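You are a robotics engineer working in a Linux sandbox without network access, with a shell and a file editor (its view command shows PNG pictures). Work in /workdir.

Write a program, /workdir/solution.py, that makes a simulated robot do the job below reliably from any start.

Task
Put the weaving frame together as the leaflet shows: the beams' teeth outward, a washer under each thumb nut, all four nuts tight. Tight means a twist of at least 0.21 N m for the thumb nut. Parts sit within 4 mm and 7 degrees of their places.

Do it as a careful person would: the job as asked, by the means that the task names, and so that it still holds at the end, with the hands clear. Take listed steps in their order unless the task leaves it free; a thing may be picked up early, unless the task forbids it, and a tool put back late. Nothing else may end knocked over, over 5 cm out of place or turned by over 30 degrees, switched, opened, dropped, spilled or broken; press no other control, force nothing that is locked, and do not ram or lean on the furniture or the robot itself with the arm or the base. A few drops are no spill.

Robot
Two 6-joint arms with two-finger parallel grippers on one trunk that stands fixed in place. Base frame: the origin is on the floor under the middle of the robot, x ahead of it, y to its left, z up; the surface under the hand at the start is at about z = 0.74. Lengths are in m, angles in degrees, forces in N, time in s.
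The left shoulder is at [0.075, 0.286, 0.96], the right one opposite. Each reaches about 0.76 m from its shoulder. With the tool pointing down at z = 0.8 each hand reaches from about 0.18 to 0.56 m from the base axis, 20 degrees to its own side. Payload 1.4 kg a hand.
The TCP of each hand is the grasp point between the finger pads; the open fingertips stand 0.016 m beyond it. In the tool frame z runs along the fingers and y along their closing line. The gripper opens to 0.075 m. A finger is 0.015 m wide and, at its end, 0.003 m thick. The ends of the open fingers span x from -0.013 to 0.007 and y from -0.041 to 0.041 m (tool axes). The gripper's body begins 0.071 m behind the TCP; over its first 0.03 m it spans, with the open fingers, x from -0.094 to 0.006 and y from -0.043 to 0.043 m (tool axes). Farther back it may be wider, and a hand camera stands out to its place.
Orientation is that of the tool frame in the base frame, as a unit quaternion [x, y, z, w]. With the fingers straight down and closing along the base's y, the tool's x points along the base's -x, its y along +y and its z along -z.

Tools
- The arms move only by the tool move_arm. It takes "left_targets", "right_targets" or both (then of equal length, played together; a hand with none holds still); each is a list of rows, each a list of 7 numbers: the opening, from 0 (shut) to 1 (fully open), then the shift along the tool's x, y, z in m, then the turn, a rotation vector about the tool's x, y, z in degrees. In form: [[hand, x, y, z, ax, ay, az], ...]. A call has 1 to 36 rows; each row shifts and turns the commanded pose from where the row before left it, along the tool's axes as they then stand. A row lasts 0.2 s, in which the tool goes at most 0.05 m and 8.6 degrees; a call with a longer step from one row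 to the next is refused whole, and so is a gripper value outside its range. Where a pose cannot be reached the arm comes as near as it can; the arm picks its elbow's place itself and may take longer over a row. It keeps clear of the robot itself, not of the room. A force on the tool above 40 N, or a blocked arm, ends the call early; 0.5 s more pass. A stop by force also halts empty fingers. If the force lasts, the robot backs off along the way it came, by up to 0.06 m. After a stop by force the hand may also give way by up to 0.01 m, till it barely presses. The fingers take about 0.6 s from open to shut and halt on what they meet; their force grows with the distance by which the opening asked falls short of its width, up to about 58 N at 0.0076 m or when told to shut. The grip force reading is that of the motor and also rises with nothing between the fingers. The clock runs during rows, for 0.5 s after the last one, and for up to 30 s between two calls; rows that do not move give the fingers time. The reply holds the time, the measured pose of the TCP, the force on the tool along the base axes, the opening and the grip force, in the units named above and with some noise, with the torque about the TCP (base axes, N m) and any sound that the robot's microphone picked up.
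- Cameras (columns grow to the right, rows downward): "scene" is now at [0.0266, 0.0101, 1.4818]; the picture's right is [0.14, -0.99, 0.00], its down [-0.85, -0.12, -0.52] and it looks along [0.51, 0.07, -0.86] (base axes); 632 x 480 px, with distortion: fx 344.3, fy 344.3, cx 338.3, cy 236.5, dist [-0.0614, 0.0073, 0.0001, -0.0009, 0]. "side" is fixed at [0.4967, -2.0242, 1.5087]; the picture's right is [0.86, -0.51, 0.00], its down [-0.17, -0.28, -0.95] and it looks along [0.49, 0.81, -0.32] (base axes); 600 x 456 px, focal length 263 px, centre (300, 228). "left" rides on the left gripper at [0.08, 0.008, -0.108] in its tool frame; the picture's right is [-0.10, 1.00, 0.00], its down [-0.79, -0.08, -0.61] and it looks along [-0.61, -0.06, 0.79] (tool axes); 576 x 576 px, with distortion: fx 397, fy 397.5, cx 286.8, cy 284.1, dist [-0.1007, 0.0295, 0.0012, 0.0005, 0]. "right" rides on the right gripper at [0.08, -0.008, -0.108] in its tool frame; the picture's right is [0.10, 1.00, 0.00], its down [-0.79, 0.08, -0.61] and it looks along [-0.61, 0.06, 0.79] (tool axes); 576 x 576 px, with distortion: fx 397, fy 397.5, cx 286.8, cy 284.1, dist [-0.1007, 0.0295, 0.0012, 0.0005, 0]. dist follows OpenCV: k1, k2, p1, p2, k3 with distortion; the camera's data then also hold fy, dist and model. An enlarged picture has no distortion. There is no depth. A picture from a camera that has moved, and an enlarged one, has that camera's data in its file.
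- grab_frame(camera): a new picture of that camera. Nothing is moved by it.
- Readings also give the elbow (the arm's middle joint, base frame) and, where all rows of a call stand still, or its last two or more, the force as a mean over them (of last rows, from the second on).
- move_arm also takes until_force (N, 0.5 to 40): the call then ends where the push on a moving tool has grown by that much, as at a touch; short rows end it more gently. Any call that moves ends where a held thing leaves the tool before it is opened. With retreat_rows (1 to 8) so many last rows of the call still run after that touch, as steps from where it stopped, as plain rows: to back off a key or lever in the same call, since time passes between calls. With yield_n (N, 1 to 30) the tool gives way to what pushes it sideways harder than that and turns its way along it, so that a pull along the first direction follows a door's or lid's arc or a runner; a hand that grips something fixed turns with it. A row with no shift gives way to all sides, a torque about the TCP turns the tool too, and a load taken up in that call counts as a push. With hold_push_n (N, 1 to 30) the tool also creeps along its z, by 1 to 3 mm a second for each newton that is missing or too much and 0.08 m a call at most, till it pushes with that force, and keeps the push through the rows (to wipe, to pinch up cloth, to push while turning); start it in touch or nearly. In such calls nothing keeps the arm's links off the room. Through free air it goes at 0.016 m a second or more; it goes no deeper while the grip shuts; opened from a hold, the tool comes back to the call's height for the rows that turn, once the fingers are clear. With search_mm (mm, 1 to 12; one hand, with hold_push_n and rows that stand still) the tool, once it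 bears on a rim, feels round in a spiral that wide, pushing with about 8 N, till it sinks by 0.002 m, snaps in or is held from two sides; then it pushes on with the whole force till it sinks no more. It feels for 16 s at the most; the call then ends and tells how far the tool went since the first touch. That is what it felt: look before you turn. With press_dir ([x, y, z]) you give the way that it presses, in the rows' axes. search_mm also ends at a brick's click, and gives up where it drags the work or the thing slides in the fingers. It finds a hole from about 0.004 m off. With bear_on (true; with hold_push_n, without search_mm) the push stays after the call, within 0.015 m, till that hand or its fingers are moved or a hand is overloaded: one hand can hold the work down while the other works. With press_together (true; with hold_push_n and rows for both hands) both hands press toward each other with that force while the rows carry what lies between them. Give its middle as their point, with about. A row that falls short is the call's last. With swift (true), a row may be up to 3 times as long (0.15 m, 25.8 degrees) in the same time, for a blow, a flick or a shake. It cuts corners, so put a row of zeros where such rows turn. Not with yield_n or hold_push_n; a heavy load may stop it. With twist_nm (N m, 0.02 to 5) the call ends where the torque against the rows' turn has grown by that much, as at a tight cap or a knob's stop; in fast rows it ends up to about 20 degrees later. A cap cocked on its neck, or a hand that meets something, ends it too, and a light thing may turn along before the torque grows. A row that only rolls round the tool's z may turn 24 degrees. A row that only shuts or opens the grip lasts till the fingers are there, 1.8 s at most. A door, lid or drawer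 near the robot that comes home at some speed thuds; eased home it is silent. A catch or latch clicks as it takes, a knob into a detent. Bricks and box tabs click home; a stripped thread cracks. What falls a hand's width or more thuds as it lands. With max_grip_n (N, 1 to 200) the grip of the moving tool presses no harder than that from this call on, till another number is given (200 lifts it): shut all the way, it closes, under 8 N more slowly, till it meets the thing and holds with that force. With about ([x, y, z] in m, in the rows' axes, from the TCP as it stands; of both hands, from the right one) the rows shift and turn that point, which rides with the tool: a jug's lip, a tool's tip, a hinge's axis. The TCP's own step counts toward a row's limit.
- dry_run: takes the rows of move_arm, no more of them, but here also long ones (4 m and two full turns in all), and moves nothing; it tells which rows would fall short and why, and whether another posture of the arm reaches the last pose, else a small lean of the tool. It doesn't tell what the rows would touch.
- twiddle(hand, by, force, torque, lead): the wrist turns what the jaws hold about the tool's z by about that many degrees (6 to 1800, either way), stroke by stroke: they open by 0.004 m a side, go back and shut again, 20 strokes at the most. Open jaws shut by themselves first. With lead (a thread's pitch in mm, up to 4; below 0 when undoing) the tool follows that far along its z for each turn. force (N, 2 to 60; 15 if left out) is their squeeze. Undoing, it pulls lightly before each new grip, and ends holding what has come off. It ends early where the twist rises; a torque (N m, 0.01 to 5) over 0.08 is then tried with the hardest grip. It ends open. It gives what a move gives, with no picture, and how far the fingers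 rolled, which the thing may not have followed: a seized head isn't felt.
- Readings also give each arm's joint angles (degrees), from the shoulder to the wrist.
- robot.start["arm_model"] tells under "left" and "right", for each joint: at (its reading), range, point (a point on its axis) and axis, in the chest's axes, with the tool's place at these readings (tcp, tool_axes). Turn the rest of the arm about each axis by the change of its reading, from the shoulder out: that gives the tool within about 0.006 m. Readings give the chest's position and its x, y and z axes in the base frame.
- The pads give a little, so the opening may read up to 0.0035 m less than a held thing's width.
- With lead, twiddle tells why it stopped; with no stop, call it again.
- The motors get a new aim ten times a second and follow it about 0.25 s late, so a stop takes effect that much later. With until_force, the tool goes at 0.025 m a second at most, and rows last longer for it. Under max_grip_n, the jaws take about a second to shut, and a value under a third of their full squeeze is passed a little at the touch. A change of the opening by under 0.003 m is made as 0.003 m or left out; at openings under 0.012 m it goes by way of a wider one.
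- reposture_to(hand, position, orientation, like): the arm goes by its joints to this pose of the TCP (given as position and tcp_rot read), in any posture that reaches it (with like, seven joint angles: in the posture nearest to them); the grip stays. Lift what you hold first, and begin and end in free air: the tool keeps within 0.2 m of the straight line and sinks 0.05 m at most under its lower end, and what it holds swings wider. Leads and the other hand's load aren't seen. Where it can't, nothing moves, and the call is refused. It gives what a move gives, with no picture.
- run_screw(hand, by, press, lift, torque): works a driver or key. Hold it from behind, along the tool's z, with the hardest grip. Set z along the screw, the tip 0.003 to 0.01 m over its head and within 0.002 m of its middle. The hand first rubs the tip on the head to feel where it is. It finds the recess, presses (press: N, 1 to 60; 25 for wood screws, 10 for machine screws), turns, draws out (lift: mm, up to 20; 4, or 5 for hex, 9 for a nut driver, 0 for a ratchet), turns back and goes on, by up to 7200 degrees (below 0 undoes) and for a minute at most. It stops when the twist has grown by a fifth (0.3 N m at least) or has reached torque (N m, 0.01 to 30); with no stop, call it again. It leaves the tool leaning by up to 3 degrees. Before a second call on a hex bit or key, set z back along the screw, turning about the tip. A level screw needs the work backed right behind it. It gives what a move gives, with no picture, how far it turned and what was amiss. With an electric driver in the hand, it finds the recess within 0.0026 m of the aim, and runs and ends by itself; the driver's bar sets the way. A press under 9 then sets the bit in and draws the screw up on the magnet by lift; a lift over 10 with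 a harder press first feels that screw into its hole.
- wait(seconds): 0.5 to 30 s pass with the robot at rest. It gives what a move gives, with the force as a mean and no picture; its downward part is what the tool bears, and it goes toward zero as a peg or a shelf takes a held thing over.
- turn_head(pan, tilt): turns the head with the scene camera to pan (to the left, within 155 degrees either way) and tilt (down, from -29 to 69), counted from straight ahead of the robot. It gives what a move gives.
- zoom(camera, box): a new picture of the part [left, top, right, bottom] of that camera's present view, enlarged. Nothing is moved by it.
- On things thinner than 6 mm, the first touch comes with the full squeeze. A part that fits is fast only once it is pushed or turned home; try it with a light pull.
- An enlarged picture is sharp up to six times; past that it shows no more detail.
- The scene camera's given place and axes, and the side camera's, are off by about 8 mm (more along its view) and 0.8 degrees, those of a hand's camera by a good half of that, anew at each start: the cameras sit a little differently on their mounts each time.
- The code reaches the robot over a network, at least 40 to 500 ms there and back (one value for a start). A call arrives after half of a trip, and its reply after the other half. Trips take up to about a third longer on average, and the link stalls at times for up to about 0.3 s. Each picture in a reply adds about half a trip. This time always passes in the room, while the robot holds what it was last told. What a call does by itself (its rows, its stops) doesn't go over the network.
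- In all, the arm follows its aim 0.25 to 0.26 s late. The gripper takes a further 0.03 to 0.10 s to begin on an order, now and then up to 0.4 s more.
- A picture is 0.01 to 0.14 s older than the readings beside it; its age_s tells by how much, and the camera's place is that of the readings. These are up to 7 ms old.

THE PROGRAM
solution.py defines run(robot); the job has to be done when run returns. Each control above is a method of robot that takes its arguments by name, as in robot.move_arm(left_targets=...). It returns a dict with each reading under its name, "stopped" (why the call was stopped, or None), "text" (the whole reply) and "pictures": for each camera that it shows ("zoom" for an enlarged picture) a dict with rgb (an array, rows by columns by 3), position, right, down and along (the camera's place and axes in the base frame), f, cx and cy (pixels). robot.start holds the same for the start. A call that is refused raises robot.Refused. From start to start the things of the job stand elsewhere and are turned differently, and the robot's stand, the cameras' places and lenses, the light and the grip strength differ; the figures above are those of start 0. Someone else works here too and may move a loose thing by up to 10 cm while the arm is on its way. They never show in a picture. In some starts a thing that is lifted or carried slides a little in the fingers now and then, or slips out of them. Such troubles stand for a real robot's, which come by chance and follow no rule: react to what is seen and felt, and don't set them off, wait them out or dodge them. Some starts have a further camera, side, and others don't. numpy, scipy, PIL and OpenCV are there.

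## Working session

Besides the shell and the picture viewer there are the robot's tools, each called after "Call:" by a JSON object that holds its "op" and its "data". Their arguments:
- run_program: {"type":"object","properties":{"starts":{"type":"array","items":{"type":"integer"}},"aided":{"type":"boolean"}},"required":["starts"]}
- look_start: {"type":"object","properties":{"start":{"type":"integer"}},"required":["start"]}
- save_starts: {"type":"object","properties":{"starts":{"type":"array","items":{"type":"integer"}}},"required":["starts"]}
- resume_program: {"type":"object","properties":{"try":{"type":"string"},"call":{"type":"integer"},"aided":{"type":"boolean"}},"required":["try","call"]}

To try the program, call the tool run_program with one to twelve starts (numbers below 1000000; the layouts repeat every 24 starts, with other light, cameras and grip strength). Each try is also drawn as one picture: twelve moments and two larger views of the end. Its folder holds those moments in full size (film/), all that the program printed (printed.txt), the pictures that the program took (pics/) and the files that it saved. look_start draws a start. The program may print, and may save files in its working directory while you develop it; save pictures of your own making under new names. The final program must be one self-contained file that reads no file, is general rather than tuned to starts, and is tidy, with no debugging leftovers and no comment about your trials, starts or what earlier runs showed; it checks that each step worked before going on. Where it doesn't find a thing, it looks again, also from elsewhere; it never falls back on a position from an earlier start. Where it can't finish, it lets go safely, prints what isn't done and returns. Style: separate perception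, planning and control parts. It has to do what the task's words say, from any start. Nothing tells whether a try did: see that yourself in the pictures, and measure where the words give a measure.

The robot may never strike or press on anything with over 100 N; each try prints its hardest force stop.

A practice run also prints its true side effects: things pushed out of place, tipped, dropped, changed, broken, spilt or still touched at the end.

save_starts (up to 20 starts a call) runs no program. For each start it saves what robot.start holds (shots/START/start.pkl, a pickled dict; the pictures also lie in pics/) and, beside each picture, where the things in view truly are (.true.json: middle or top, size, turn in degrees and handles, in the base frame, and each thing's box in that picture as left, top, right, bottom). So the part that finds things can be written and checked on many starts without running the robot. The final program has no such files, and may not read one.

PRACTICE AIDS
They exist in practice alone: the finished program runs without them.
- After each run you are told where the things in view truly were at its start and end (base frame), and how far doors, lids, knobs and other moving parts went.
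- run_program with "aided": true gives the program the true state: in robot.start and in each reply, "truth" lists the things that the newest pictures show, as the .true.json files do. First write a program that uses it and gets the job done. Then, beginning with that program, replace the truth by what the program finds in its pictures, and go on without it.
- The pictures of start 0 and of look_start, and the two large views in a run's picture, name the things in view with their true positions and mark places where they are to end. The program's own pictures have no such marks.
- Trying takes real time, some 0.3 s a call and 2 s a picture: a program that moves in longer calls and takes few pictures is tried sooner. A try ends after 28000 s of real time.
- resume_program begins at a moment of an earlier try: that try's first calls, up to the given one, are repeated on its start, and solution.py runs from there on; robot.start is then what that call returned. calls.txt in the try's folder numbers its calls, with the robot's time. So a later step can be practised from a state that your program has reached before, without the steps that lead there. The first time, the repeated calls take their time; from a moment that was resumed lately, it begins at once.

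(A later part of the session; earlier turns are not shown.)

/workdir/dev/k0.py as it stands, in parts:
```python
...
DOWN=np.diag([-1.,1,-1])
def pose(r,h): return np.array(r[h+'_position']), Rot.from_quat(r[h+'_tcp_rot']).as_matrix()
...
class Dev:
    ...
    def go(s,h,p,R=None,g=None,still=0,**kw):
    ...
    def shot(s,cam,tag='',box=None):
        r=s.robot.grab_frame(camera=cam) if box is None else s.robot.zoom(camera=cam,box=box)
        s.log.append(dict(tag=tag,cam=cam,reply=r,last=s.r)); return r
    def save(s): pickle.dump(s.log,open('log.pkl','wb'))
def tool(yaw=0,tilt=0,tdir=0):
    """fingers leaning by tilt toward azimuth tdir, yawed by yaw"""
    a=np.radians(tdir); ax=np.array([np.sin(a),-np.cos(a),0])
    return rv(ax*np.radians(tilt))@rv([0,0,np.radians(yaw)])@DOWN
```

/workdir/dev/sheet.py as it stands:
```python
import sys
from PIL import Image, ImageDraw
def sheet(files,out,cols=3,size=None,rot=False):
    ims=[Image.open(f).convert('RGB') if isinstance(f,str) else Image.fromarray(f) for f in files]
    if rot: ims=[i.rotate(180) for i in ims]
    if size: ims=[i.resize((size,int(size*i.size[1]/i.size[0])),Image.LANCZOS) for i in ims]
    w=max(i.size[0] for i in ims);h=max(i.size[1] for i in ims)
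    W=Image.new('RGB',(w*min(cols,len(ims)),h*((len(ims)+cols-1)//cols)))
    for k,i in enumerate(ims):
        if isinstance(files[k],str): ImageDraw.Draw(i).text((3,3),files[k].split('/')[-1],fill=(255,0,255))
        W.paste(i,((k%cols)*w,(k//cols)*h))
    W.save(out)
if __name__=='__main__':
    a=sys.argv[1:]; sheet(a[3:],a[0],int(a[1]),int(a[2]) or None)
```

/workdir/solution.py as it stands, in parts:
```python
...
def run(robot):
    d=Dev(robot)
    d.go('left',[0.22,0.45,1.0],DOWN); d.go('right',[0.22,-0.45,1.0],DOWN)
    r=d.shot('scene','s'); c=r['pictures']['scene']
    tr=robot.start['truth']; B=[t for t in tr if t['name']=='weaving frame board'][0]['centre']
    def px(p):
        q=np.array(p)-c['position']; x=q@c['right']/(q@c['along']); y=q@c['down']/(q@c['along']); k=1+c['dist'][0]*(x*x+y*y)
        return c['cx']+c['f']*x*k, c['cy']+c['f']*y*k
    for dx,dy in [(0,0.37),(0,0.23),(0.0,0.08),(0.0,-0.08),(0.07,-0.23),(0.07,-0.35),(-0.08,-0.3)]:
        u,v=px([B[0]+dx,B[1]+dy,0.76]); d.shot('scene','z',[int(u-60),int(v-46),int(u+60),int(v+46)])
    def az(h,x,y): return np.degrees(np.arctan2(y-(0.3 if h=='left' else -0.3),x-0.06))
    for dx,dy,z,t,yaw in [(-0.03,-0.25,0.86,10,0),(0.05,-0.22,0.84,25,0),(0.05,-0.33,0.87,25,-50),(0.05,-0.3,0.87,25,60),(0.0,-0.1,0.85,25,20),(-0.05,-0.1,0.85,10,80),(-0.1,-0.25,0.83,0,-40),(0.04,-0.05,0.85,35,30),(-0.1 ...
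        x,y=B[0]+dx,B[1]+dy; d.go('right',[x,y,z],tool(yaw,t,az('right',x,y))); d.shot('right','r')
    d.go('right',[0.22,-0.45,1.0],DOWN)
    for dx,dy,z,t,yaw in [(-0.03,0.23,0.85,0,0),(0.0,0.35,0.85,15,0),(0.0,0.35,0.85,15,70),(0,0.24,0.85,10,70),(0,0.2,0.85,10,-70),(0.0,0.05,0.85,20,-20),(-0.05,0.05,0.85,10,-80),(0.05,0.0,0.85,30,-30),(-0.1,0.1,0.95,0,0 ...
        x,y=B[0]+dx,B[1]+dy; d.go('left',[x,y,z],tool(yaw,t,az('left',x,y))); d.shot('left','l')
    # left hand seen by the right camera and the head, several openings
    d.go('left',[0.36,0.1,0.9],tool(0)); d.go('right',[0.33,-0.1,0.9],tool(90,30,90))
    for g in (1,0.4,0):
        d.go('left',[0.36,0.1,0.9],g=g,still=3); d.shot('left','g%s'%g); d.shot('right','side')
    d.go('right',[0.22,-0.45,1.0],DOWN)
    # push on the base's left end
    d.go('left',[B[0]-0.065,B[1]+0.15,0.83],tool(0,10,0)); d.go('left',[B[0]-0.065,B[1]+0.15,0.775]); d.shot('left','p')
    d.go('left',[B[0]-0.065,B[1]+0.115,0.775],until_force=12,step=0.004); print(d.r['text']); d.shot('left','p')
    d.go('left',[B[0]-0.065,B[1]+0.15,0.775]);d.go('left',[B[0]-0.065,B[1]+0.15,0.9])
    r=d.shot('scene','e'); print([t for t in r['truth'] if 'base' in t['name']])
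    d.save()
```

View /workdir/pics/s.png

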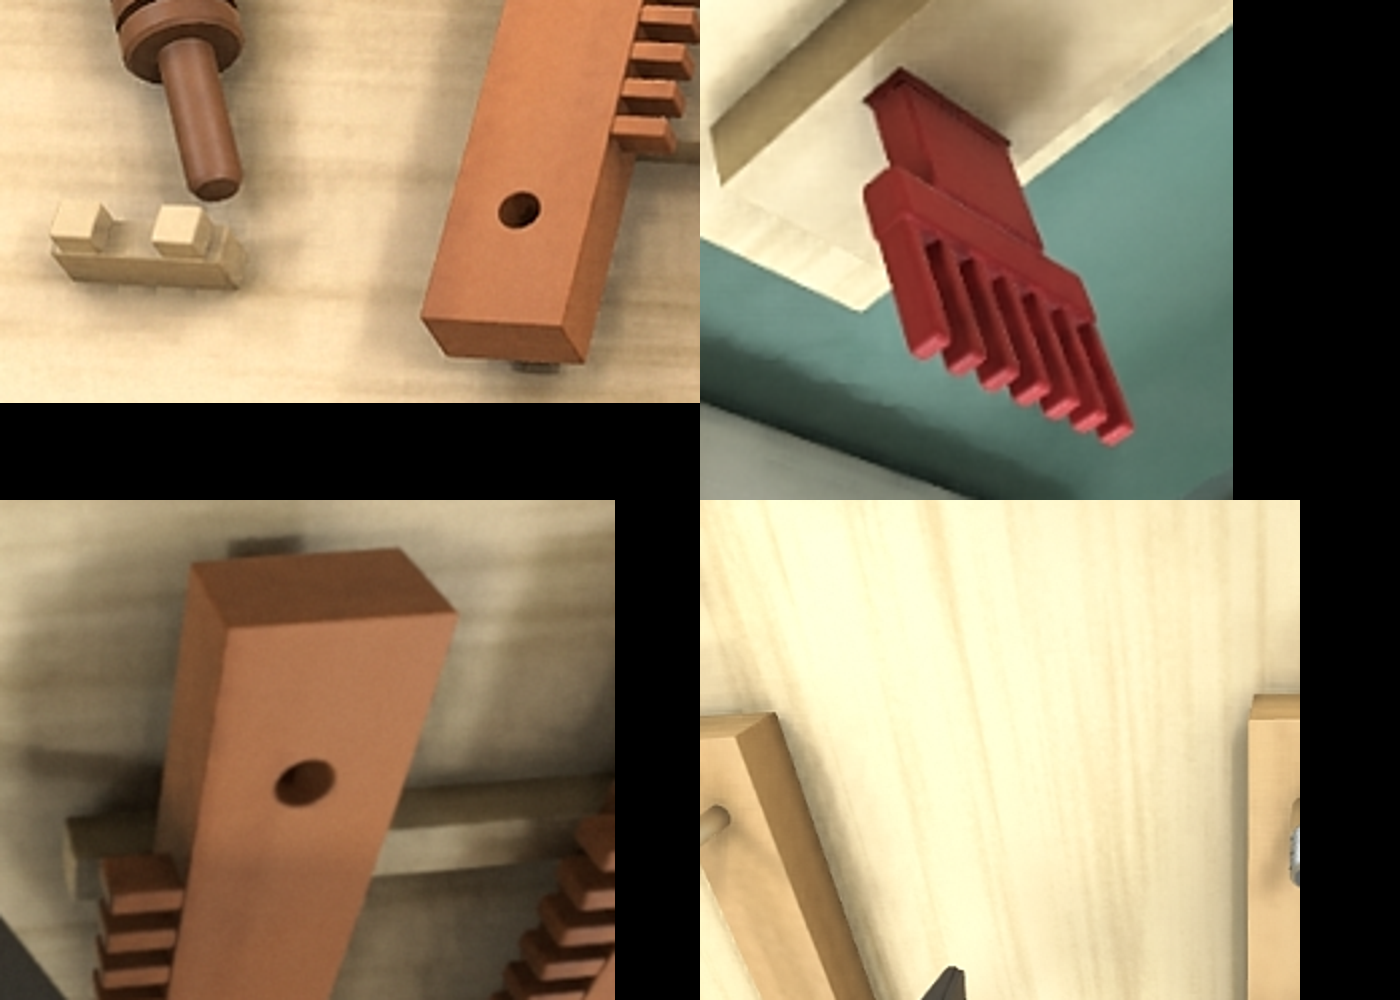

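```bash
mkdir -p /workdir/src; cd /workdir; cat > src/10_geometry.py <<'EOF'
# ======================================================================================
# Geometry
# ======================================================================================
MM = 0.001
EX, EY, EZ = np.eye(3)


def unit(v):
    v = np.asarray(v, float)
    return v / np.maximum(np.linalg.norm(v, axis=-1, keepdims=True), 1e-12)


def rot(vector):
    """Rotation matrix of a rotation vector (radians)."""
    return cv2.Rodrigues(np.asarray(vector, float))[0]


def rot_vector(R):
    return Rotation.from_matrix(R).as_rotvec()


def frame(position=(0, 0, 0), R=None):
    T = np.eye(4)
    T[:3, 3] = position
    if R is not None:
        T[:3, :3] = R
    return T


def turn(axis, degrees):
    return frame(R=rot(unit(axis) * math.radians(degrees)))


def inverse(T):
    return frame(-T[:3, :3].T @ T[:3, 3], T[:3, :3].T)


def apply(T, points):
    return np.asarray(points, float) @ T[:3, :3].T + T[:3, 3]


def shifted(T, shift):
    return frame(T[:3, 3] + shift, T[:3, :3])


def turned_about(T, point, vector):
    """The pose T turned about a point by a rotation vector, both given in T's parent frame."""
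    R = rot(vector)
    return frame(point + R @ (T[:3, 3] - point), R @ T[:3, :3])


def nudged(T, step):
    """The pose T after a step: shift, then turn about its own origin, in the parent's axes."""
    return frame(T[:3, 3] + step[:3], rot(step[3:]) @ T[:3, :3])


def step_between(A, B):
    """The step that takes pose A to pose B."""
    return np.r_[B[:3, 3] - A[:3, 3], rot_vector(B[:3, :3] @ A[:3, :3].T)]


def gap(A, B):
    """Distance (m) and angle (degrees) between two poses."""
    step = step_between(A, B)
    return np.linalg.norm(step[:3]), math.degrees(np.linalg.norm(step[3:]))


def between(A, B, share):
    return nudged(A, step_between(A, B) * share)


def angle_between(u, v):
    return math.degrees(math.acos(np.clip(unit(u) @ unit(v), -1, 1)))


def aligning(u, v):
    """Rotation vector of the shortest turn that takes direction u to direction v."""
    axis = np.cross(unit(u), unit(v))
    return unit(axis) * math.atan2(np.linalg.norm(axis), unit(u) @ unit(v))


def heading(v):
    return math.degrees(math.atan2(v[1], v[0]))


def wrapped(degrees, period=360.0):
    return (degrees + period / 2) % period - period / 2


def skew(v):
    return np.array([[0, -v[2], v[1]], [v[2], 0, -v[0]], [-v[1], v[0], 0]])


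def rectangle(x0, x1, y0, y1):
    return np.array([[x0, y0], [x1, y0], [x1, y1], [x0, y1]], float)


def polygon(radius, corners, centre=(0, 0), phase=0.0):
    a = (np.arange(corners) + phase) * 2 * math.pi / corners
    return np.c_[np.cos(a), np.sin(a)] * radius + centre


class Solid:
    """A convex body, as its corners and the planes (normal, offset) that bound it."""

    def __init__(self, corners):
        self.corners = np.asarray(corners, float)
        planes = ConvexHull(self.corners).equations
        self.planes = planes[np.unique(np.round(planes, 6), axis=0, return_index=True)[1]]
        self.centre = (self.corners.min(0) + self.corners.max(0)) / 2
        self.radius = np.linalg.norm(self.corners - self.centre, axis=1).max()

    def distance(self, points):
        """Lower bound of each point's distance from the solid; negative inside."""
        return (points @ self.planes[:, :3].T + self.planes[:, 3]).max(1)

    def blocks(self, points, eye, grow):
        """Which lines of sight from the points to the eye pass through the solid."""
        at_point = points @ self.planes[:, :3].T + self.planes[:, 3] - grow
        at_eye = self.planes[:, :3] @ eye + self.planes[:, 3] - grow
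        fall = at_point - at_eye
        cross = at_point / np.where(np.abs(fall) < 1e-12, 1e-12, fall)
        enter = np.where(fall >= 0, cross, 0).max(1)
        leave = np.where(fall < 0, cross, 1).min(1)
        return np.maximum(enter, 0) < np.minimum(leave, 1)


class Shape:
    """A rigid shape: edges to be matched in pictures, and convex solids that hide and collide.

    Its builders take millimetres. An edge has two ends, the normals of its two faces, a weight,
    and a kind: a CREASE shows with either face, a ROUND one only on the outline.
    """
    CREASE, ROUND = 0, 1

    def __init__(self):
        self.solids, self._edges = [], []

    def edge(self, a, b, first, second, kind=CREASE, weight=1.0):
        if weight > 0:
            self._edges.append(np.r_[np.asarray(a) * MM, np.asarray(b) * MM, first, second, kind, weight])

    def solid(self, corners):
        self.solids.append(Solid(np.asarray(corners, float) * MM))

    def prism(self, outline, z0, z1, axes=np.eye(3), kind=CREASE, weights=(1, 1, 1), solid=True):
        """An outline (anticlockwise) drawn out along z; weights are for its foot, side and top edges."""
        low = np.c_[outline, np.full(len(outline), z0)] @ axes.T
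        high = np.c_[outline, np.full(len(outline), z1)] @ axes.T
        up = axes[:, 2]
        sides = unit(np.cross(np.roll(low, -1, 0) - low, up))
        for i in range(len(outline)):
            j = (i + 1) % len(outline)
            self.edge(low[i], low[j], sides[i], -up, weight=weights[0])
            self.edge(low[i], high[i], sides[i], sides[i - 1], kind, weights[1])
            self.edge(high[i], high[j], sides[i], up, weight=weights[2])
        if solid:
            self.solid(np.r_[low, high])

    def box(self, x0, x1, y0, y1, z0, z1, weights=(1, 1, 1)):
        self.prism(rectangle(x0, x1, y0, y1), z0, z1, weights=weights)

    def cylinder(self, radius, z0, z1, centre=(0, 0), axes=np.eye(3), weights=(1, 1, 1)):
        self.prism(polygon(radius, 36, centre), z0, z1, axes, self.ROUND, weights, solid=False)
        outline = polygon(radius, 12, centre)
        self.solid(np.r_[np.c_[outline, np.full(12, z0)], np.c_[outline, np.full(12, z1)]] @ axes.T)

    def rim(self, outline, z, facing=1, weight=1.0):
        """The rim of a hole in a face that looks up or down."""
        points = np.c_[outline, np.full(len(outline), z)]
        for a, b in zip(points, np.roll(points, -1, 0)):
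            self.edge(a, b, EZ * facing, EZ * facing, weight=weight)

    def finished(self):
        table = np.array(self._edges).reshape(-1, 14)
        self.a, self.b, self.first, self.second = (table[:, i:i + 3] for i in (0, 3, 6, 9))
        self.round, self.weight = table[:, 12] == self.ROUND, table[:, 13]
        self.corners = np.concatenate([s.corners for s in self.solids])
        self.centre = (self.corners.min(0) + self.corners.max(0)) / 2
        self.radius = np.linalg.norm(self.corners - self.centre, axis=1).max()
        return self

    def distance(self, points):
        return np.min([s.distance(points) for s in self.solids], axis=0)
EOF
cat > src/00_head.py <<'EOF'
"""Puts the weaving frame together: beams, washers, thumb nuts, heddle blocks, heddle bar, comb."""
import functools
import itertools
import math

import cv2
import numpy as np
from scipy.spatial import ConvexHull
from scipy.spatial.transform import Rotation
EOF
cat > src/30_vision.py <<'EOF'
# ======================================================================================
# Perception: pictures, and fitting the edges of shapes to them
# ======================================================================================
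class Picture:
    """A picture with its lens. Camera axes: x to the right, y down, z along the view."""

    def __init__(self, data):
        self.rgb = np.asarray(data["rgb"], np.uint8)
        self.smooth = cv2.GaussianBlur(self.rgb.astype(np.float32), (0, 0), 0.7)
        self.height, self.width = self.rgb.shape[:2]
        self.focal = np.array([data["f"], data.get("fy") or data["f"]], float)
        self.centre = np.array([data["cx"], data["cy"]], float) + PIXEL_ORIGIN
        self.dist = np.zeros(5) if data.get("dist") is None else np.array(data["dist"], float)
        axes = np.c_[data["right"], data["down"], data["along"]]
        self.read_pose = frame(data["position"], Rotation.from_matrix(axes).as_matrix())

    def project(self, points):
        """Pixels of points given in camera axes."""
        x, y = np.clip(points[:, :2] / np.maximum(points[:, 2:], 1e-3), -1.8, 1.8).T
        k1, k2, p1, p2, k3 = self.dist
        r2 = x * x + y * y
        radial = 1 + r2 * (k1 + r2 * (k2 + r2 * k3))
        bent = np.c_[x * radial + 2 * p1 * x * y + p2 * (r2 + 2 * x * x),
                     y * radial + p1 * (r2 + 2 * y * y) + 2 * p2 * x * y]
        return bent * self.focal + self.centre

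    def rays(self, pixels):
        """Lines of sight of pixels, in camera axes, with z = 1."""
        pixels = np.atleast_2d(pixels).astype(float)
        rays = np.c_[(pixels - self.centre) / self.focal, np.ones(len(pixels))]
        for _ in range(8):
            rays[:, :2] += (pixels - self.project(rays)) / self.focal
        return rays

    def holds(self, pixels, border=3):
        return ((pixels >= border) & (pixels <= [self.width - 1 - border, self.height - 1 - border])).all(1)

    def colours(self, pixels):
        """Colours at an array of pixels (..., 2)."""
        grid = pixels.reshape(len(pixels), -1, 2).astype(np.float32)
        found = cv2.remap(self.smooth, grid, None, cv2.INTER_LINEAR, borderMode=cv2.BORDER_REPLICATE)
        return found.reshape(pixels.shape[:-1] + (3,))


def hidden(points, scenery):
    """Which points (camera axes) the scenery hides: a list of (shape, pose in camera axes, growth)."""
    lost = np.zeros(len(points), bool)
    rays, ranges = unit(points), np.linalg.norm(points, axis=1)

    def passing(index, centre, radius):
        along = np.clip(rays[index] @ centre, 0, ranges[index])
        return index[np.linalg.norm(rays[index] * along[:, None] - centre, axis=1) < radius]

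    for shape, T, grow in scenery:
        near = passing(np.flatnonzero(~lost), apply(T, shape.centre), shape.radius + 2 * abs(grow))
        if len(near):
            back = inverse(T)
            for solid in shape.solids:
                index = passing(near, apply(T, solid.centre), solid.radius + 2 * abs(grow))
                if len(index):
                    lost[index] |= solid.blocks(apply(back, points[index]), back[:3, 3], grow)
    return lost


class Trace:
    """Points on the visible edges of a shape in one picture, and the picture's edges near them."""
    CHOICES = 3

    def __init__(self, picture, shape, T, scenery, spacing=5.0):
        """T is the shape's pose in camera axes."""
        self.picture = picture
        eye = inverse(T)[:3, 3]
        sight = unit(eye - (shape.a + shape.b) / 2)
        first, second = (sight * shape.first).sum(1), (sight * shape.second).sum(1)
        outline = (first > 0) != (second > 0)
        shown = np.flatnonzero(np.where(shape.round, outline, np.maximum(first, second) > 0.05))
        a, b = apply(T, shape.a[shown]), apply(T, shape.b[shown])
        length = np.linalg.norm(picture.project(a) - picture.project(b), axis=1)
        length[np.maximum(a[:, 2], b[:, 2]) < 0.02] = 0
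        marks = np.r_[0, np.cumsum(np.minimum(length, 4000))]
        stations = np.arange(spacing / 2, marks[-1], spacing)
        which = np.searchsorted(marks, stations) - 1
        edge = shown[which]
        share = (stations - marks[which]) / (marks[which + 1] - marks[which])
        run = shape.b[edge] - shape.a[edge]
        local = shape.a[edge] + run * share[:, None]
        seen = apply(T, local)
        keep = np.flatnonzero(picture.holds(picture.project(seen)) & (seen[:, 2] > 0.02))
        keep = keep[~hidden(seen[keep], scenery)]
        self.edge, self.share, self.local = edge[keep], share[keep], local[keep]
        self.weight, self.outline = shape.weight[self.edge], outline[self.edge]
        self.pixels = picture.project(seen[keep])
        along = unit(picture.project(apply(T, self.local + unit(run[keep]) * 1e-4)) - self.pixels)
        self.normals = np.c_[along[:, 1], -along[:, 0]]
        outward = (shape.first + shape.second)[self.edge]
        out = picture.project(apply(T, self.local + outward * 1e-4)) - self.pixels
        self.normals *= np.where((out * self.normals).sum(1) < 0, -1, 1)[:, None]

    def __len__(self):
        return len(self.local)

    def search(self, reach):
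        """Finds the strongest edges within reach (pixels) to either side of each point."""
        reach = int(math.ceil(reach))
        offsets = np.arange(-reach - 2, reach + 3)
        line = self.pixels[:, None] + self.normals[:, None] * offsets[:, None]
        along = self.normals[:, None, ::-1] * [1.5, -1.5]
        strips = [self.picture.colours(line + along * k) for k in (-1, 0, 1)]
        profile = sum(strips) / 3
        slope = np.linalg.norm(profile[:, 2:] - profile[:, :-2], axis=2) / 2
        askew = np.linalg.norm(strips[2] - strips[0], axis=2)[:, 2:-2] / 3
        before, here, after = slope[:, :-2], slope[:, 1:-1], slope[:, 2:]
        peak = (here >= before) & (here > after) & (here > 3) & (askew < 0.6 * here) & self.picture.holds(
            line[:, 2:-2].reshape(-1, 2), 2).reshape(here.shape)
        place = offsets[2:-2] + 0.5 * (before - after) / np.minimum(before - 2 * here + after, -1e-6)
        strength = np.where(peak, here, 0)
        best = np.argsort(-strength, axis=1)[:, :self.CHOICES]
        self.strength = np.take_along_axis(strength, best, 1)
        self.places = np.take_along_axis(place, best, 1) + (self.pixels * self.normals).sum(1)[:, None]

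    def equations(self, T, tolerance):
        """Misfits (pixels) at pose T, their weights, and their slopes for shifts in camera axes."""
        seen = apply(T, self.local)
        misfits = (self.picture.project(seen) * self.normals).sum(1)[:, None] - self.places
        trust = self.strength / (self.strength + 8) / (1 + (misfits / tolerance) ** 2) ** 2
        pick = trust.argmax(1)[:, None]
        misfit, trust = np.take_along_axis(misfits, pick, 1)[:, 0], np.take_along_axis(trust, pick, 1)[:, 0]
        scale = self.normals * self.picture.focal / seen[:, 2:]
        slope = np.c_[scale, -(scale * seen[:, :2]).sum(1) / seen[:, 2]]
        return misfit, trust * self.weight, slope, seen
EOF
cat > dev/meas.py <<'EOF'
import sys,pickle,numpy as np,cv2
PIXEL_ORIGIN=0.0
for f in ('00_head','10_geometry','30_vision'): exec(open(f'/workdir/src/{f}.py').read())
P0=dict(bx=155,by=420,bz=9, hx0=89,hx1=131,hy0=-393,hy1=-174,hz=18,hm1=-200,hm2=-270,hmx=110,hm=6.3,hsx=15.5,hsy=4.5,
  wx0=31.5,wx1=38.5,wy0=-382,wy1=-183,wz=8, rx=44,rw=4,ry0=177,ry1=293,rz=10,
  cx=78,cw=4,cy0=328,cy1=362,cz=8,ccy=345,cc0=6,cc1=14,ccz=14,
  fx0=63,fx1=88,fy=130,fz=18,sx=75,sy=110,sr=3,sz=54,my=-30,mx=75,m=6.3,cb0=24,cb1=55,slx=15.5,sly=4.5,slc=40,
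  bl=98,bw=13,bh=16,br=3.7,bhx=75,tn=8,tw=2,tl=23,tz0=2,tz1=14,
  wr=11,wh=4,whr=3.7,nr=15,nh=14,nhr=3,nph=0,
  kx=15,ky=10,kz0=14,kz1=46,kn=6,knz=30,kt=6,
  ar=11,al=64,asr=5,asl=95,
  mt=4,mw=15,mz=36,mhw=26,mhz=46,mtz=74,mtw=2,mtt=3)
XA=np.array([[0,0,1.],[1,0,0],[0,1,0]]) # outline in (y,z), drawn along x
YA=np.array([[1.,0,0],[0,0,-1],[0,1,0]]) # outline in (x,z), drawn along -y
def shapes(p,only=None):
    globals().update(p); S={}
    s=Shape(); s.box(-bx,bx,-by,by,-bz,0,(0.3,0.3,1)); s.box(hx0,hx1,hy0,hy1,0,hz,(.3,1,1))
    for y in (hm1,hm2): s.rim(rectangle(hmx-hm,hmx+hm,y-hm,y+hm),hz)
    s.box(wx0,wx1,wy0,wy1,0,wz,(.3,1,1))
    for k in(-1,1):
        s.box(k*rx-rw,k*rx+rw,ry0,ry1,0,rz,(.3,1,1)); s.box(k*cx-cw,k*cx+cw,cy0,cy1,0,cz,(.3,1,1))
        s.box(k*cx-cw,k*cx+cw,ccy+cc0,ccy+cc1,cz,ccz,(0,1,1)); s.box(k*cx-cw,k*cx+cw,ccy-cc1,ccy-cc0,cz,ccz,(0,1,1))
    S['board']=s.finished()
    s=Shape(); 
    s.prism(np.array([[-fx1,-fy],[-fx0,-fy],[-fx0,cb0],[fx0,cb0],[fx0,-fy],[fx1,-fy],[fx1,fy],[fx0,fy],[fx0,cb1],[-fx0,cb1],[-fx0,fy],[-fx1,fy]],float),0,fz,weights=(.3,1,1),solid=False)
    s.box(-fx1,-fx0,-fy,fy,0,fz,(0,0,0)); s.box(fx0,fx1,-fy,fy,0,fz,(0,0,0)); s.box(-fx1,fx1,cb0,cb1,0,fz,(0,0,0))
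    for k in(-1,1):
        s.rim(rectangle(k*mx-m,k*mx+m,my-m,my+m),fz)
        for j in(-1,1): s.cylinder(sr,fz,sz,(k*sx,j*sy),weights=(0,1,1))
    s.rim(rectangle(-slx,slx,slc-sly,slc+sly),fz)
    S['base']=s.finished()
    s=Shape(); s.box(-bl,bl,-bw,bw,0,bh)
    for k in(-1,1): s.rim(polygon(br,24,(k*bhx,0)),bh)
    for i in range(-7,8): s.box(i*tn-tw,i*tn+tw,-tl,-bw+1,tz0,tz1,(1,1,1))
    S['beam']=s.finished()
    s=Shape(); s.cylinder(wr,0,wh); s.rim(polygon(whr,24),wh); S['washer']=s.finished()
    s=Shape(); s.prism(polygon(nr,12,phase=nph),0,nh,weights=(1,.3,1)); s.rim(polygon(nhr,24),nh); S['nut']=s.finished()
    s=Shape(); s.prism(np.array([[-kx,kz0],[kx,kz0],[kx,kz1],[kn,kz1],[kn,knz],[-kn,knz],[-kn,kz1],[-kx,kz1]],float),-ky,ky,XA,solid=False)
    s.box(-ky,ky,-kx,kx,kz0,knz,(0,0,0)); s.box(-ky,ky,-kx,-kn,kz0,kz1,(0,0,0)); s.box(-ky,ky,kn,kx,kz0,kz1,(0,0,0)); s.box(-kt,kt,-kt,kt,0,kz0+1,(1,1,0)); S['block']=s.finished()
    s=Shape(); s.cylinder(ar,-al,al,axes=XA); s.cylinder(asr,-asl,asl,axes=XA); S['bar']=s.finished()
    s=Shape(); s.box(-mw,mw,-mt,mt,0,mz+1,(1,1,0)); s.box(-mhw,mhw,-mt,mt,mz,mhz)
    for i in range(-3,4): s.box(i*8-mtw,i*8+mtw,-mtt,mtt,mhz-1,mtz,(0,1,1))
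    S['comb']=s.finished()
    return S
NAMES={'toothed warp beam':'beam','heddle block':'block','grooved heddle bar':'bar','weaving comb':'comb','thick washer':'washer','thumb nut':'nut','frame base':'base','weaving frame board':'board'}
def truth_poses(tr):
    out=[]
    for t in tr:
        if t['name'] not in NAMES: continue
        n=NAMES[t['name']]; c=t['centre']; z=t['foot_top_z'][0]
        if n=='board': z=.749
        if n=='bar': z=c[2]
        out.append([n,frame([c[0],c[1],z],rot([0,0,np.radians(t['yaw']+90)]))])
    return out
def draw(pic,traces,scale=1):
    im=cv2.resize(pic.rgb,None,fx=scale,fy=scale,interpolation=cv2.INTER_CUBIC)
    for t in traces:
        for p in t.pixels: cv2.circle(im,tuple(np.round(((p+.5)*scale-.5)*16).astype(int).tolist()),12,(255,0,255),-1,cv2.LINE_AA,4)
    return im
def dark_mask(pic):
    g=pic.smooth; m=((g.max(2)<105)&(g.max(2)-g.min(2)<22)).astype(np.uint8)
    m=cv2.morphologyEx(m,cv2.MORPH_OPEN,np.ones((3,3)))
    n,l=cv2.connectedComponents(m); keep=np.unique(l[-20:]); m=np.isin(l,keep[keep>0]).astype(np.uint8)
    return cv2.dilate(m,np.ones((9,9)))>0
def subset(t,k):
    for a in('edge','share','local','weight','outline','pixels','normals'): setattr(t,a,getattr(t,a)[k])
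def traces_of(pic,C,bodies,S,spacing=5):
    Ci=inverse(C); sc=[(S[n],Ci@T,-1e-4) for n,T in bodies]; out=[]
    for i,(n,T) in enumerate(bodies):
        t=Trace(pic,S[n],Ci@T,sc,spacing)
        if getattr(pic,'mask',None) is not None and len(t):
            q=np.round(t.pixels).astype(int); subset(t,~pic.mask[q[:,1],q[:,0]])
        if len(t): t.body=i; out.append(t)
    return out
def fit_cam(pic,C,bodies,S,sched):
    for reach,tol in sched:
        ts=traces_of(pic,C,bodies,S)
        for t in ts: t.search(reach)
        for it in range(6):
            H=np.diag([1e4]*3+[1e3]*3).astype(float); g=np.zeros(6); sw=0;n=0
            for t in ts:
                r,w,J,X=t.equations(inverse(C)@bodies[t.body][1],tol)
                Jw=J@C[:3,:3].T; A=-np.c_[Jw,np.cross(X@C[:3,:3].T,Jw)]
                H+=A.T@(A*w[:,None]); g+=A.T@(w*r); sw+=w.sum(); n+=t.weight.sum()
            C=nudged(C,-np.linalg.solve(H,g))
    return C,sw/n,H
def coarse(pic,C,bodies,S,span=60):
    gx=cv2.Sobel(pic.smooth,-1,1,0)/8;gy=cv2.Sobel(pic.smooth,-1,0,1)/8
    maps=[]
    for k in range(8):
        a=k*np.pi/8; e=np.linalg.norm(gx*np.cos(a)+gy*np.sin(a),axis=2); o=np.linalg.norm(-gx*np.sin(a)+gy*np.cos(a),axis=2)
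        e=np.maximum(e-o,0); e=e/(e+10)
        if getattr(pic,'mask',None) is not None: e[pic.mask]=0.05
        maps.append(np.pad(cv2.GaussianBlur(cv2.dilate(e,np.ones((5,5))),(0,0),2),span,mode='constant',constant_values=.05))
    res=[]
    for roll in(-4,-2,0,2,4):
      for dz in(-.01,0,.01):
        C1=C@turn(EZ,roll)@frame([0,0,dz]); ts=traces_of(pic,C1,bodies,S,10)
        px=np.round(np.concatenate([t.pixels for t in ts])).astype(int); nr=np.concatenate([t.normals for t in ts]); w=np.concatenate([t.weight for t in ts])
        k=np.round(np.arctan2(nr[:,1],nr[:,0])/(np.pi/8)).astype(int)%8
        acc=sum(ww*maps[kk][y:y+2*span+1:2,x:x+2*span+1:2] for (x,y),kk,ww in zip(px,k,w))/w.sum()
        iy,ix=np.unravel_index(acc.argmax(),acc.shape); dx,dy=2*ix-span,2*iy-span
        res.append((acc.max(),C1@frame(R=rot([dy/pic.focal[0],-dx/pic.focal[0],0]))))
    res.sort(key=lambda a:-a[0]); return [r[1] for r in res[:4]]
EOF
cat > dev/m1.py <<'EOF'
exec(open('/workdir/dev/meas.py').read())
log=pickle.load(open('/workdir/runs/005_start11/log.pkl','rb'))
import json
tr={}
for f in('scene','left','right','side'):
    for t in json.load(open(f'/workdir/shots/11/pics/000_{f}.true.json'))['things']: tr[t['name'],tuple(t['centre'])]=t
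bodies=truth_poses(tr.values()); S=shapes(P0); views=[]
for e in log[:26]:
    d=list(e['reply']['pictures'].values())[0]; pic=Picture(d)
    if e['cam']!='scene': pic.mask=dark_mask(pic)
    best=max((fit_cam(pic,C,bodies,S,[(10,5),(5,2),(3,1)]) for C in coarse(pic,pic.read_pose,bodies,S)),key=lambda a:a[1])
    C=best[0]; st=step_between(pic.read_pose,C)
    print(e['cam'],e['tag'],round(best[1],2),np.round(st[:3]*1000,1),np.round(np.degrees(st[3:]),2),flush=True)
    views.append((e,C))
    cv2.imwrite(f'/workdir/pics/ov{len(views):02d}.png',draw(pic,traces_of(pic,C,bodies,S))[...,::-1])
pickle.dump((views,bodies),open('/workdir/dev/m1.pkl','wb'))
EOF
time python3 dev/m1.py
```

```text
scene s 0.45 [-13.1  -4.7  -3.7] [ 0.53 -0.96 -0.16]
scene z 0.29 [ -5.3 -29.9  -9.7] [ 2.4  -0.41 -0.2 ]
scene z 0.33 [-15.2  -3.3  -3.3] [ 0.33 -1.1  -0.39]
scene z 0.39 [-22.3   5.8 -29.6] [ 0.13 -2.48 -0.57]
scene z 0.44 [-14.5   0.   -5.7] [ 0.33 -1.16 -0.21]
scene z 0.41 [-12.4  -1.8  -2.2] [ 0.46 -0.92 -0.17]
scene z 0.45 [-10.1   0.7  -0.6] [ 0.34 -0.75 -0.29]
scene z 0.56 [-6.9  0.9  2.6] [ 0.36 -0.46 -0.3 ]
right r 0.46 [ 5.7 -2.7 -6.1] [-1.55  1.09  1.88]
right r 0.4 [ 6.5 -1.6 -7.6] [-2.3   0.84  1.22]
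right r 0.42 [ 3.1 -2.4 -9.9] [-1.45  1.35  1.31]
right r 0.42 [ 9.6  3.6 -3.3] [-2.11  1.62  1.15]
right r 0.36 [ 6.9  0.3 -7.8] [-2.87  0.17  1.47]
right r 0.38 [ 6.1  3.7 -4.1] [-2.96  0.22  1.45]
right r 0.46 [ 2.2 -4.7 -8.7] [-1.24  1.04  1.91]
right r 0.5 [ 8.  -0.1 -8.2] [-2.92 -0.21  0.86]
right r 0.48 [ 5.1 -2.3 -5.3] [-1.24  1.24  1.76]
left l 0.3 [ 4.5 -8.7 -0.7] [0.67 3.62 0.59]
left l 0.36 [ -3.1 -12.8   3.1] [0.22 4.36 0.66]
left l 0.35 [  4.7 -16.5  -3.9] [0.55 3.52 0.32]
left l 0.3 [ 9.5 -7.5 -6.4] [0.06 3.54 0.4 ]
left l 0.37 [ 1.3  0.4 -4.8] [1.45 4.34 0.72]
left l 0.38 [ 1.8  2.8 -7.6] [2.26 2.97 0.75]
left l 0.4 [ 3.2 10.  -5.1] [3.26 3.57 0.84]
left l 0.39 [ 1.   4.8 -5.5] [2.82 3.71 0.69]
left l 0.4 [ 4.7 -4.  -4.4] [2.09 3.01 0.42]
real	0m24.821s
user	0m23.724s
sys	0m1.152s
```

```bash
cd /workdir; cat > dev/ba.py <<'EOF'
def bundle(views,bodies,P,fixed,sched,free_bodies=True):
    keys=[k for k in P if k not in fixed]; nv=len(views); nb=len(bodies); po=np.zeros(2)
    b0=[T.copy() for n,T in bodies]
    for reach,tol in sched:
        S=shapes(P); dS=[]
        for k in keys:
            Q=dict(P); Q[k]+=0.01; S2=shapes(Q); dS.append({n:((S2[n].a-S[n].a)/.01,(S2[n].b-S[n].b)/.01) for n in S if np.abs(S2[n].a-S[n].a).max()+np.abs(S2[n].b-S[n].b).max()>0})
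        N=6*nv+6*nb+len(keys)+4; H=np.zeros((N,N)); g=np.zeros(N)
        for v,(pic,C) in enumerate(views):
            for t in traces_of(pic,C,bodies,S,4):
                n,T=bodies[t.body]; t.search(reach); r,w,J,X=t.equations(inverse(C)@T,tol)
                Jw=J@C[:3,:3].T; A=np.zeros((len(r),N))
                A[:,6*v:6*v+6]=-np.c_[Jw,np.cross(X@C[:3,:3].T,Jw)]
                o=6*nv+6*t.body; A[:,o:o+6]=np.c_[Jw,np.cross(t.local@T[:3,:3].T,Jw)]
                Jl=Jw@T[:3,:3]
                for i,d in enumerate(dS):
                    if n in d: A[:,6*nv+6*nb+i]=((d[n][0][t.edge]*(1-t.share[:,None])+d[n][1][t.edge]*t.share[:,None])*Jl).sum(1)
                u=np.flatnonzero(np.abs(A).sum(0)); A=A[:,u]
                H[np.ix_(u,u)]+=A.T@(A*w[:,None]); g[u]+=A.T@(w*r)
        pr=np.r_[np.tile([1e3]*3+[1e2]*3,nv),np.zeros(6*nb),np.full(len(keys),2.),np.ones(4)]
        for i,(n,T) in enumerate(bodies):
            o=6*nv+6*i; pr[o:o+6]=1e14 if n=='board' else [1e5,1e5,1e12,1e9,1e9,10]
        H+=np.diag(pr); x=-np.linalg.solve(H,g)*1.3; sd=np.sqrt(np.diag(np.linalg.inv(H)))
        for v in range(nv): views[v][1]=nudged(views[v][1],x[6*v:6*v+6])
        for i in range(nb): bodies[i][1]=nudged(bodies[i][1],x[6*nv+6*i:6*nv+6*i+6])
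        for i,k in enumerate(keys): P[k]+=x[6*nv+6*nb+i]
    print(' '.join(f'{k}={P[k]:.2f}({sd[6*nv+6*nb+i]:.2f})' for i,k in enumerate(keys)))
    for (n,T),T0 in zip(bodies,b0): print(n,np.round(T[:3,3]*1000,1),round(heading(T[:3,0]),1),end='; ')
EOF
cat > dev/m2.py <<'EOF'
exec(open('/workdir/dev/meas.py').read());exec(open('/workdir/dev/ba.py').read())
vs,bodies=pickle.load(open('/workdir/dev/m1.pkl','rb')); views=[]
for i,(e,C) in enumerate(vs):
    pic=Picture(list(e['reply']['pictures'].values())[0])
    if e['cam']!='scene': pic.mask=dark_mask(pic)
    else: C=vs[0][1]
    views.append([pic,C])
P=dict(P0)
bundle(views,bodies,P,['bx','by','bz','tn'],[(8,3)]*6+[(5,2)]*6+[(4,1)]*8+[(3,.7)]*6)
S=shapes(P)
for i,(pic,C) in enumerate(views):
    st=step_between(pic.read_pose,C); print(i,np.round(st[:3]*1000,1),np.round(np.degrees(st[3:]),2),np.round(np.degrees(C[:3,:3].T@st[3:]),2)) if i<8 else 0
    cv2.imwrite(f'/workdir/pics/ov{i:02d}.png',draw(pic,traces_of(pic,C,bodies,S))[...,::-1])
pickle.dump(([(e,v[1]) for (e,_),v in zip(vs,views)],bodies,P),open('/workdir/dev/m2.pkl','wb'))
EOF
time python3 dev/m2.py;  python3 dev/sheet.py pics/s.png 3 0 pics/ov{01,04,05,10,15,20}.png
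```

```text
hx0=88.57(0.06) hx1=132.70(0.09) hy0=-395.35(0.14) hy1=-175.33(0.11) hz=15.88(0.06) hm1=-200.00(0.71) hm2=-270.42(0.11) hmx=110.54(0.11) hm=6.67(0.06) hsx=15.50(0.71) hsy=4.50(0.71) wx0=31.41(0.06) wx1=39.07(0.08) wy0=-382.70(0.18) wy1=-182.88(0.14) wz=7.78(0.09) rx=45.03(0.04) rw=4.89(0.03) ry0=180.80(0.15) ry1=293.31(0.20) rz=10.19(0.10) cx=77.91(0.07) cw=3.90(0.06) cy0=334.93(0.16) cy1=366.12(0.20) cz=10.53(0.17) ccy=346.72(0.14) cc0=9.48(0.07) cc1=9.49(0.07) ccz=19.03(0.22) fx0=62.30(0.02) fx1=88.08(0.03) fy=130.19(0.05) fz=19.98(0.04) sx=75.19(0.05) sy=110.27(0.05) sr=3.02(0.03) sz=52.82(0.14) my=-30.14(0.07) mx=75.18(0.05) m=6.45(0.04) cb0=24.13(0.06) cb1=56.05(0.05) slx=15.61(0.08) sly=4.51(0.04) slc=39.96(0.06) bl=97.98(0.04) bw=12.86(0.01) bh=16.07(0.06) br=3.67(0.04) bhx=75.12(0.06) tw=1.88(0.02) tl=22.82(0.04) tz0=8.62(0.09) tz1=16.05(0.07) wr=10.99(0.02) wh=4.13(0.06) whr=3.58(0.04) nr=15.08(0.02) nh=14.18(0.09) nhr=3.19(0.04) nph=-0.37(0.21) kx=14.86(0.03) ky=9.84(0.03) kz0=12.29(0.09) kz1=46.13(0.07) kn=5.77(0.03) knz=32.09(0.12) kt=5.08(0.15) ar=10.62(0.04) al=63.05(0.12) asr=4.76(0.06) asl=94.19(0.17) mt=3.88(0.07) mw=14.46(0.15) mz=41.44(0.20) mhw=25.82(0.20) mhz=41.42(0.20) mtz=73.88(0.12) mtw=1.62(0.04) mtt=2.79(0.03)
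beam [460.1 225.6 759. ] -0.0; block [ 570.4 -180.3  753. ] 0.2; beam [460.1 295.7 759. ] -0.0; block [ 433.1 -284.5  749. ] 105.1; bar [478.8 400.8 760. ] 25.8; comb [ 570.3 -340.4  752. ] -0.1; washer [ 495.2 -180.2  757. ] 4.1; washer [ 495.2 -235.3  757. ] -2.4; washer [ 495.2 -290.4  757. ] 11.0; washer [ 495.2 -345.5  757. ] -3.2; nut [ 315.9 -217.3  749. ] 55.3; nut [ 423.  -203.3  749. ] 143.6; nut [ 347.9 -317.4  749. ] 4.4; nut [ 448.1 -348.5  749. ] -19.6; base [470.1  20.2 749. ] -0.0; board [460.  20. 749.] -0.0; 0 [-9.6 -0.9  1.3] [ 0.4  -0.59 -0.29] [ 0.62 -0.16  0.43]
1 [-9.4  1.   2.1] [ 0.33 -0.64 -0.31] [ 0.66 -0.1   0.41]
2 [-8.4  0.4  2. ] [ 0.39 -0.58 -0.3 ] [ 0.61 -0.15  0.43]
3 [-8.2 -0.4  3.2] [ 0.42 -0.53 -0.28] [ 0.55 -0.19  0.43]
4 [-8.5 -1.5  1.9] [ 0.48 -0.59 -0.23] [ 0.62 -0.27  0.42]
5 [-9.5 -1.8  1.1] [ 0.49 -0.67 -0.22] [ 0.7  -0.28  0.42]
6 [-9.2 -1.8  1.7] [ 0.49 -0.64 -0.23] [ 0.67 -0.27  0.42]
7 [-9.  -1.9  2.4] [ 0.52 -0.61 -0.24] [ 0.64 -0.3   0.44]
real	1m22.400s
user	1m27.251s
sys	0m0.391s
```

View /workdir/pics/s.png

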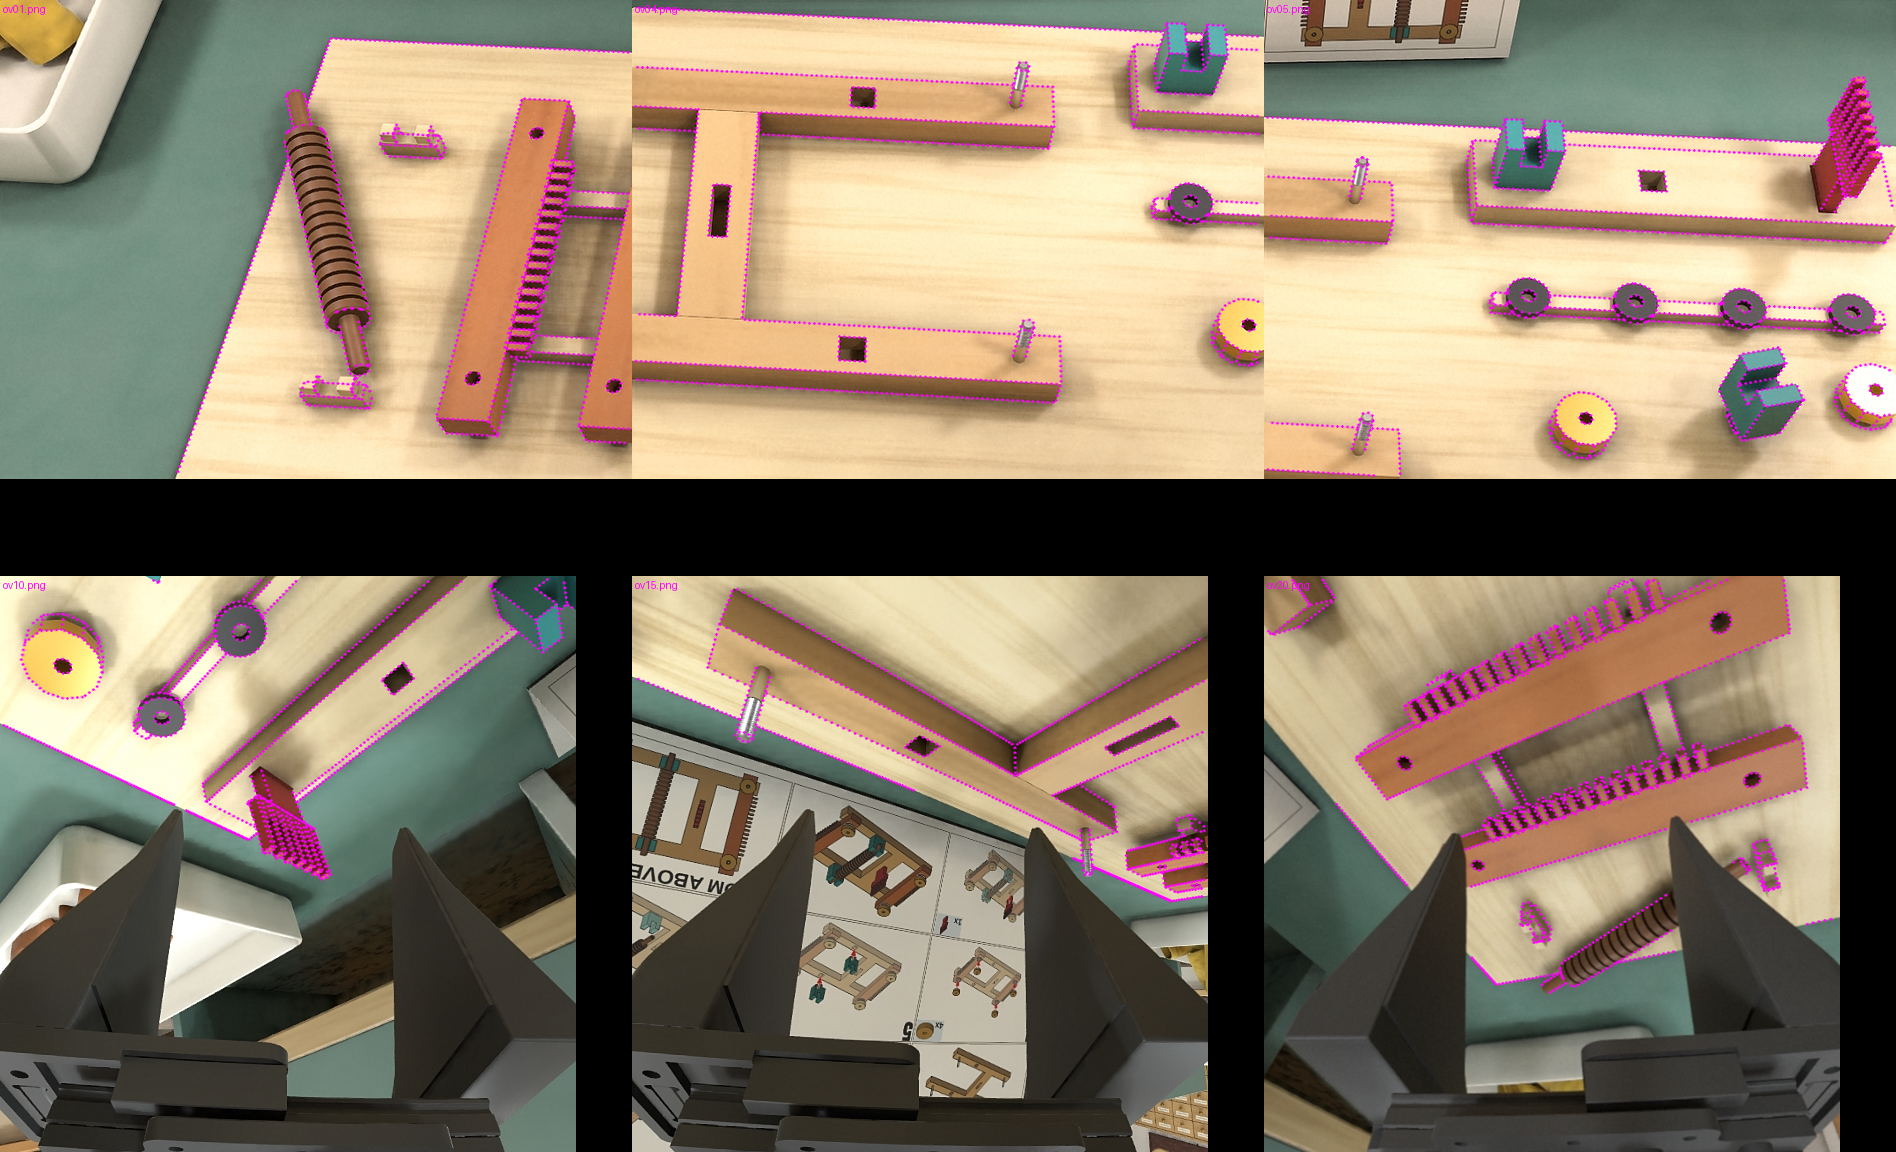

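```bash
cd /workdir
cat > solution.py <<'EOF'
import sys,os,time; sys.path.insert(0,'/workdir/dev')
from k0 import *
def run(robot):
    d=Dev(robot); rng=np.random.default_rng(1)
    tr=robot.start['truth']; B=[t for t in tr if t['name']=='weaving frame board'][0]['centre']
    d.go('left',[0.22,0.45,1.0],DOWN); d.go('right',[0.22,-0.45,1.0],DOWN)
    r=d.shot('scene','s')
    for h,sg in(('right',-1),('left',1)):
        def az(x,y): return np.degrees(np.arctan2(y-0.3*sg,x-0.06))
        n=0
        while n<22:
            x,y=B[0]+rng.uniform(-.13,.08),B[1]+sg*rng.uniform(-0.15,.33); z=rng.uniform(.865,.91)
            rr=np.hypot(x-.06,y-.3*sg); t=max(rng.uniform(0,15),(rr-.44)*220); yaw=rng.uniform(-75,75)
            if rr>0.6 or rr<0.28: continue
            a=az(x,y); R=tool(a+yaw,t,a+0.4*yaw)
            d.go(h,[x,y,z],R); d.shot(h,'cal'); n+=1
            if n%6==0:
                for dv in ([.004,0,0],[0,.004,0],[-.004,-.004,-.004]):
                    d.go(h,d.cmd[h][0]+dv); d.shot(h,'small')
        d.go(h,[B[0]-0.09,B[1]+0.0*sg-0.15*(sg<0),0.87],tool(0,0,0))
        for g in (1,0.6,0.3,0):
            d.go(h,d.cmd[h][0],g=g,still=4); d.shot(h,'g'); d.shot(h,'gz',[138,200,438,500])
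        d.go(h,[0.22,0.45*sg,1.0],DOWN,g=1)
    d.save()
EOF
```

```text
(no output)
```

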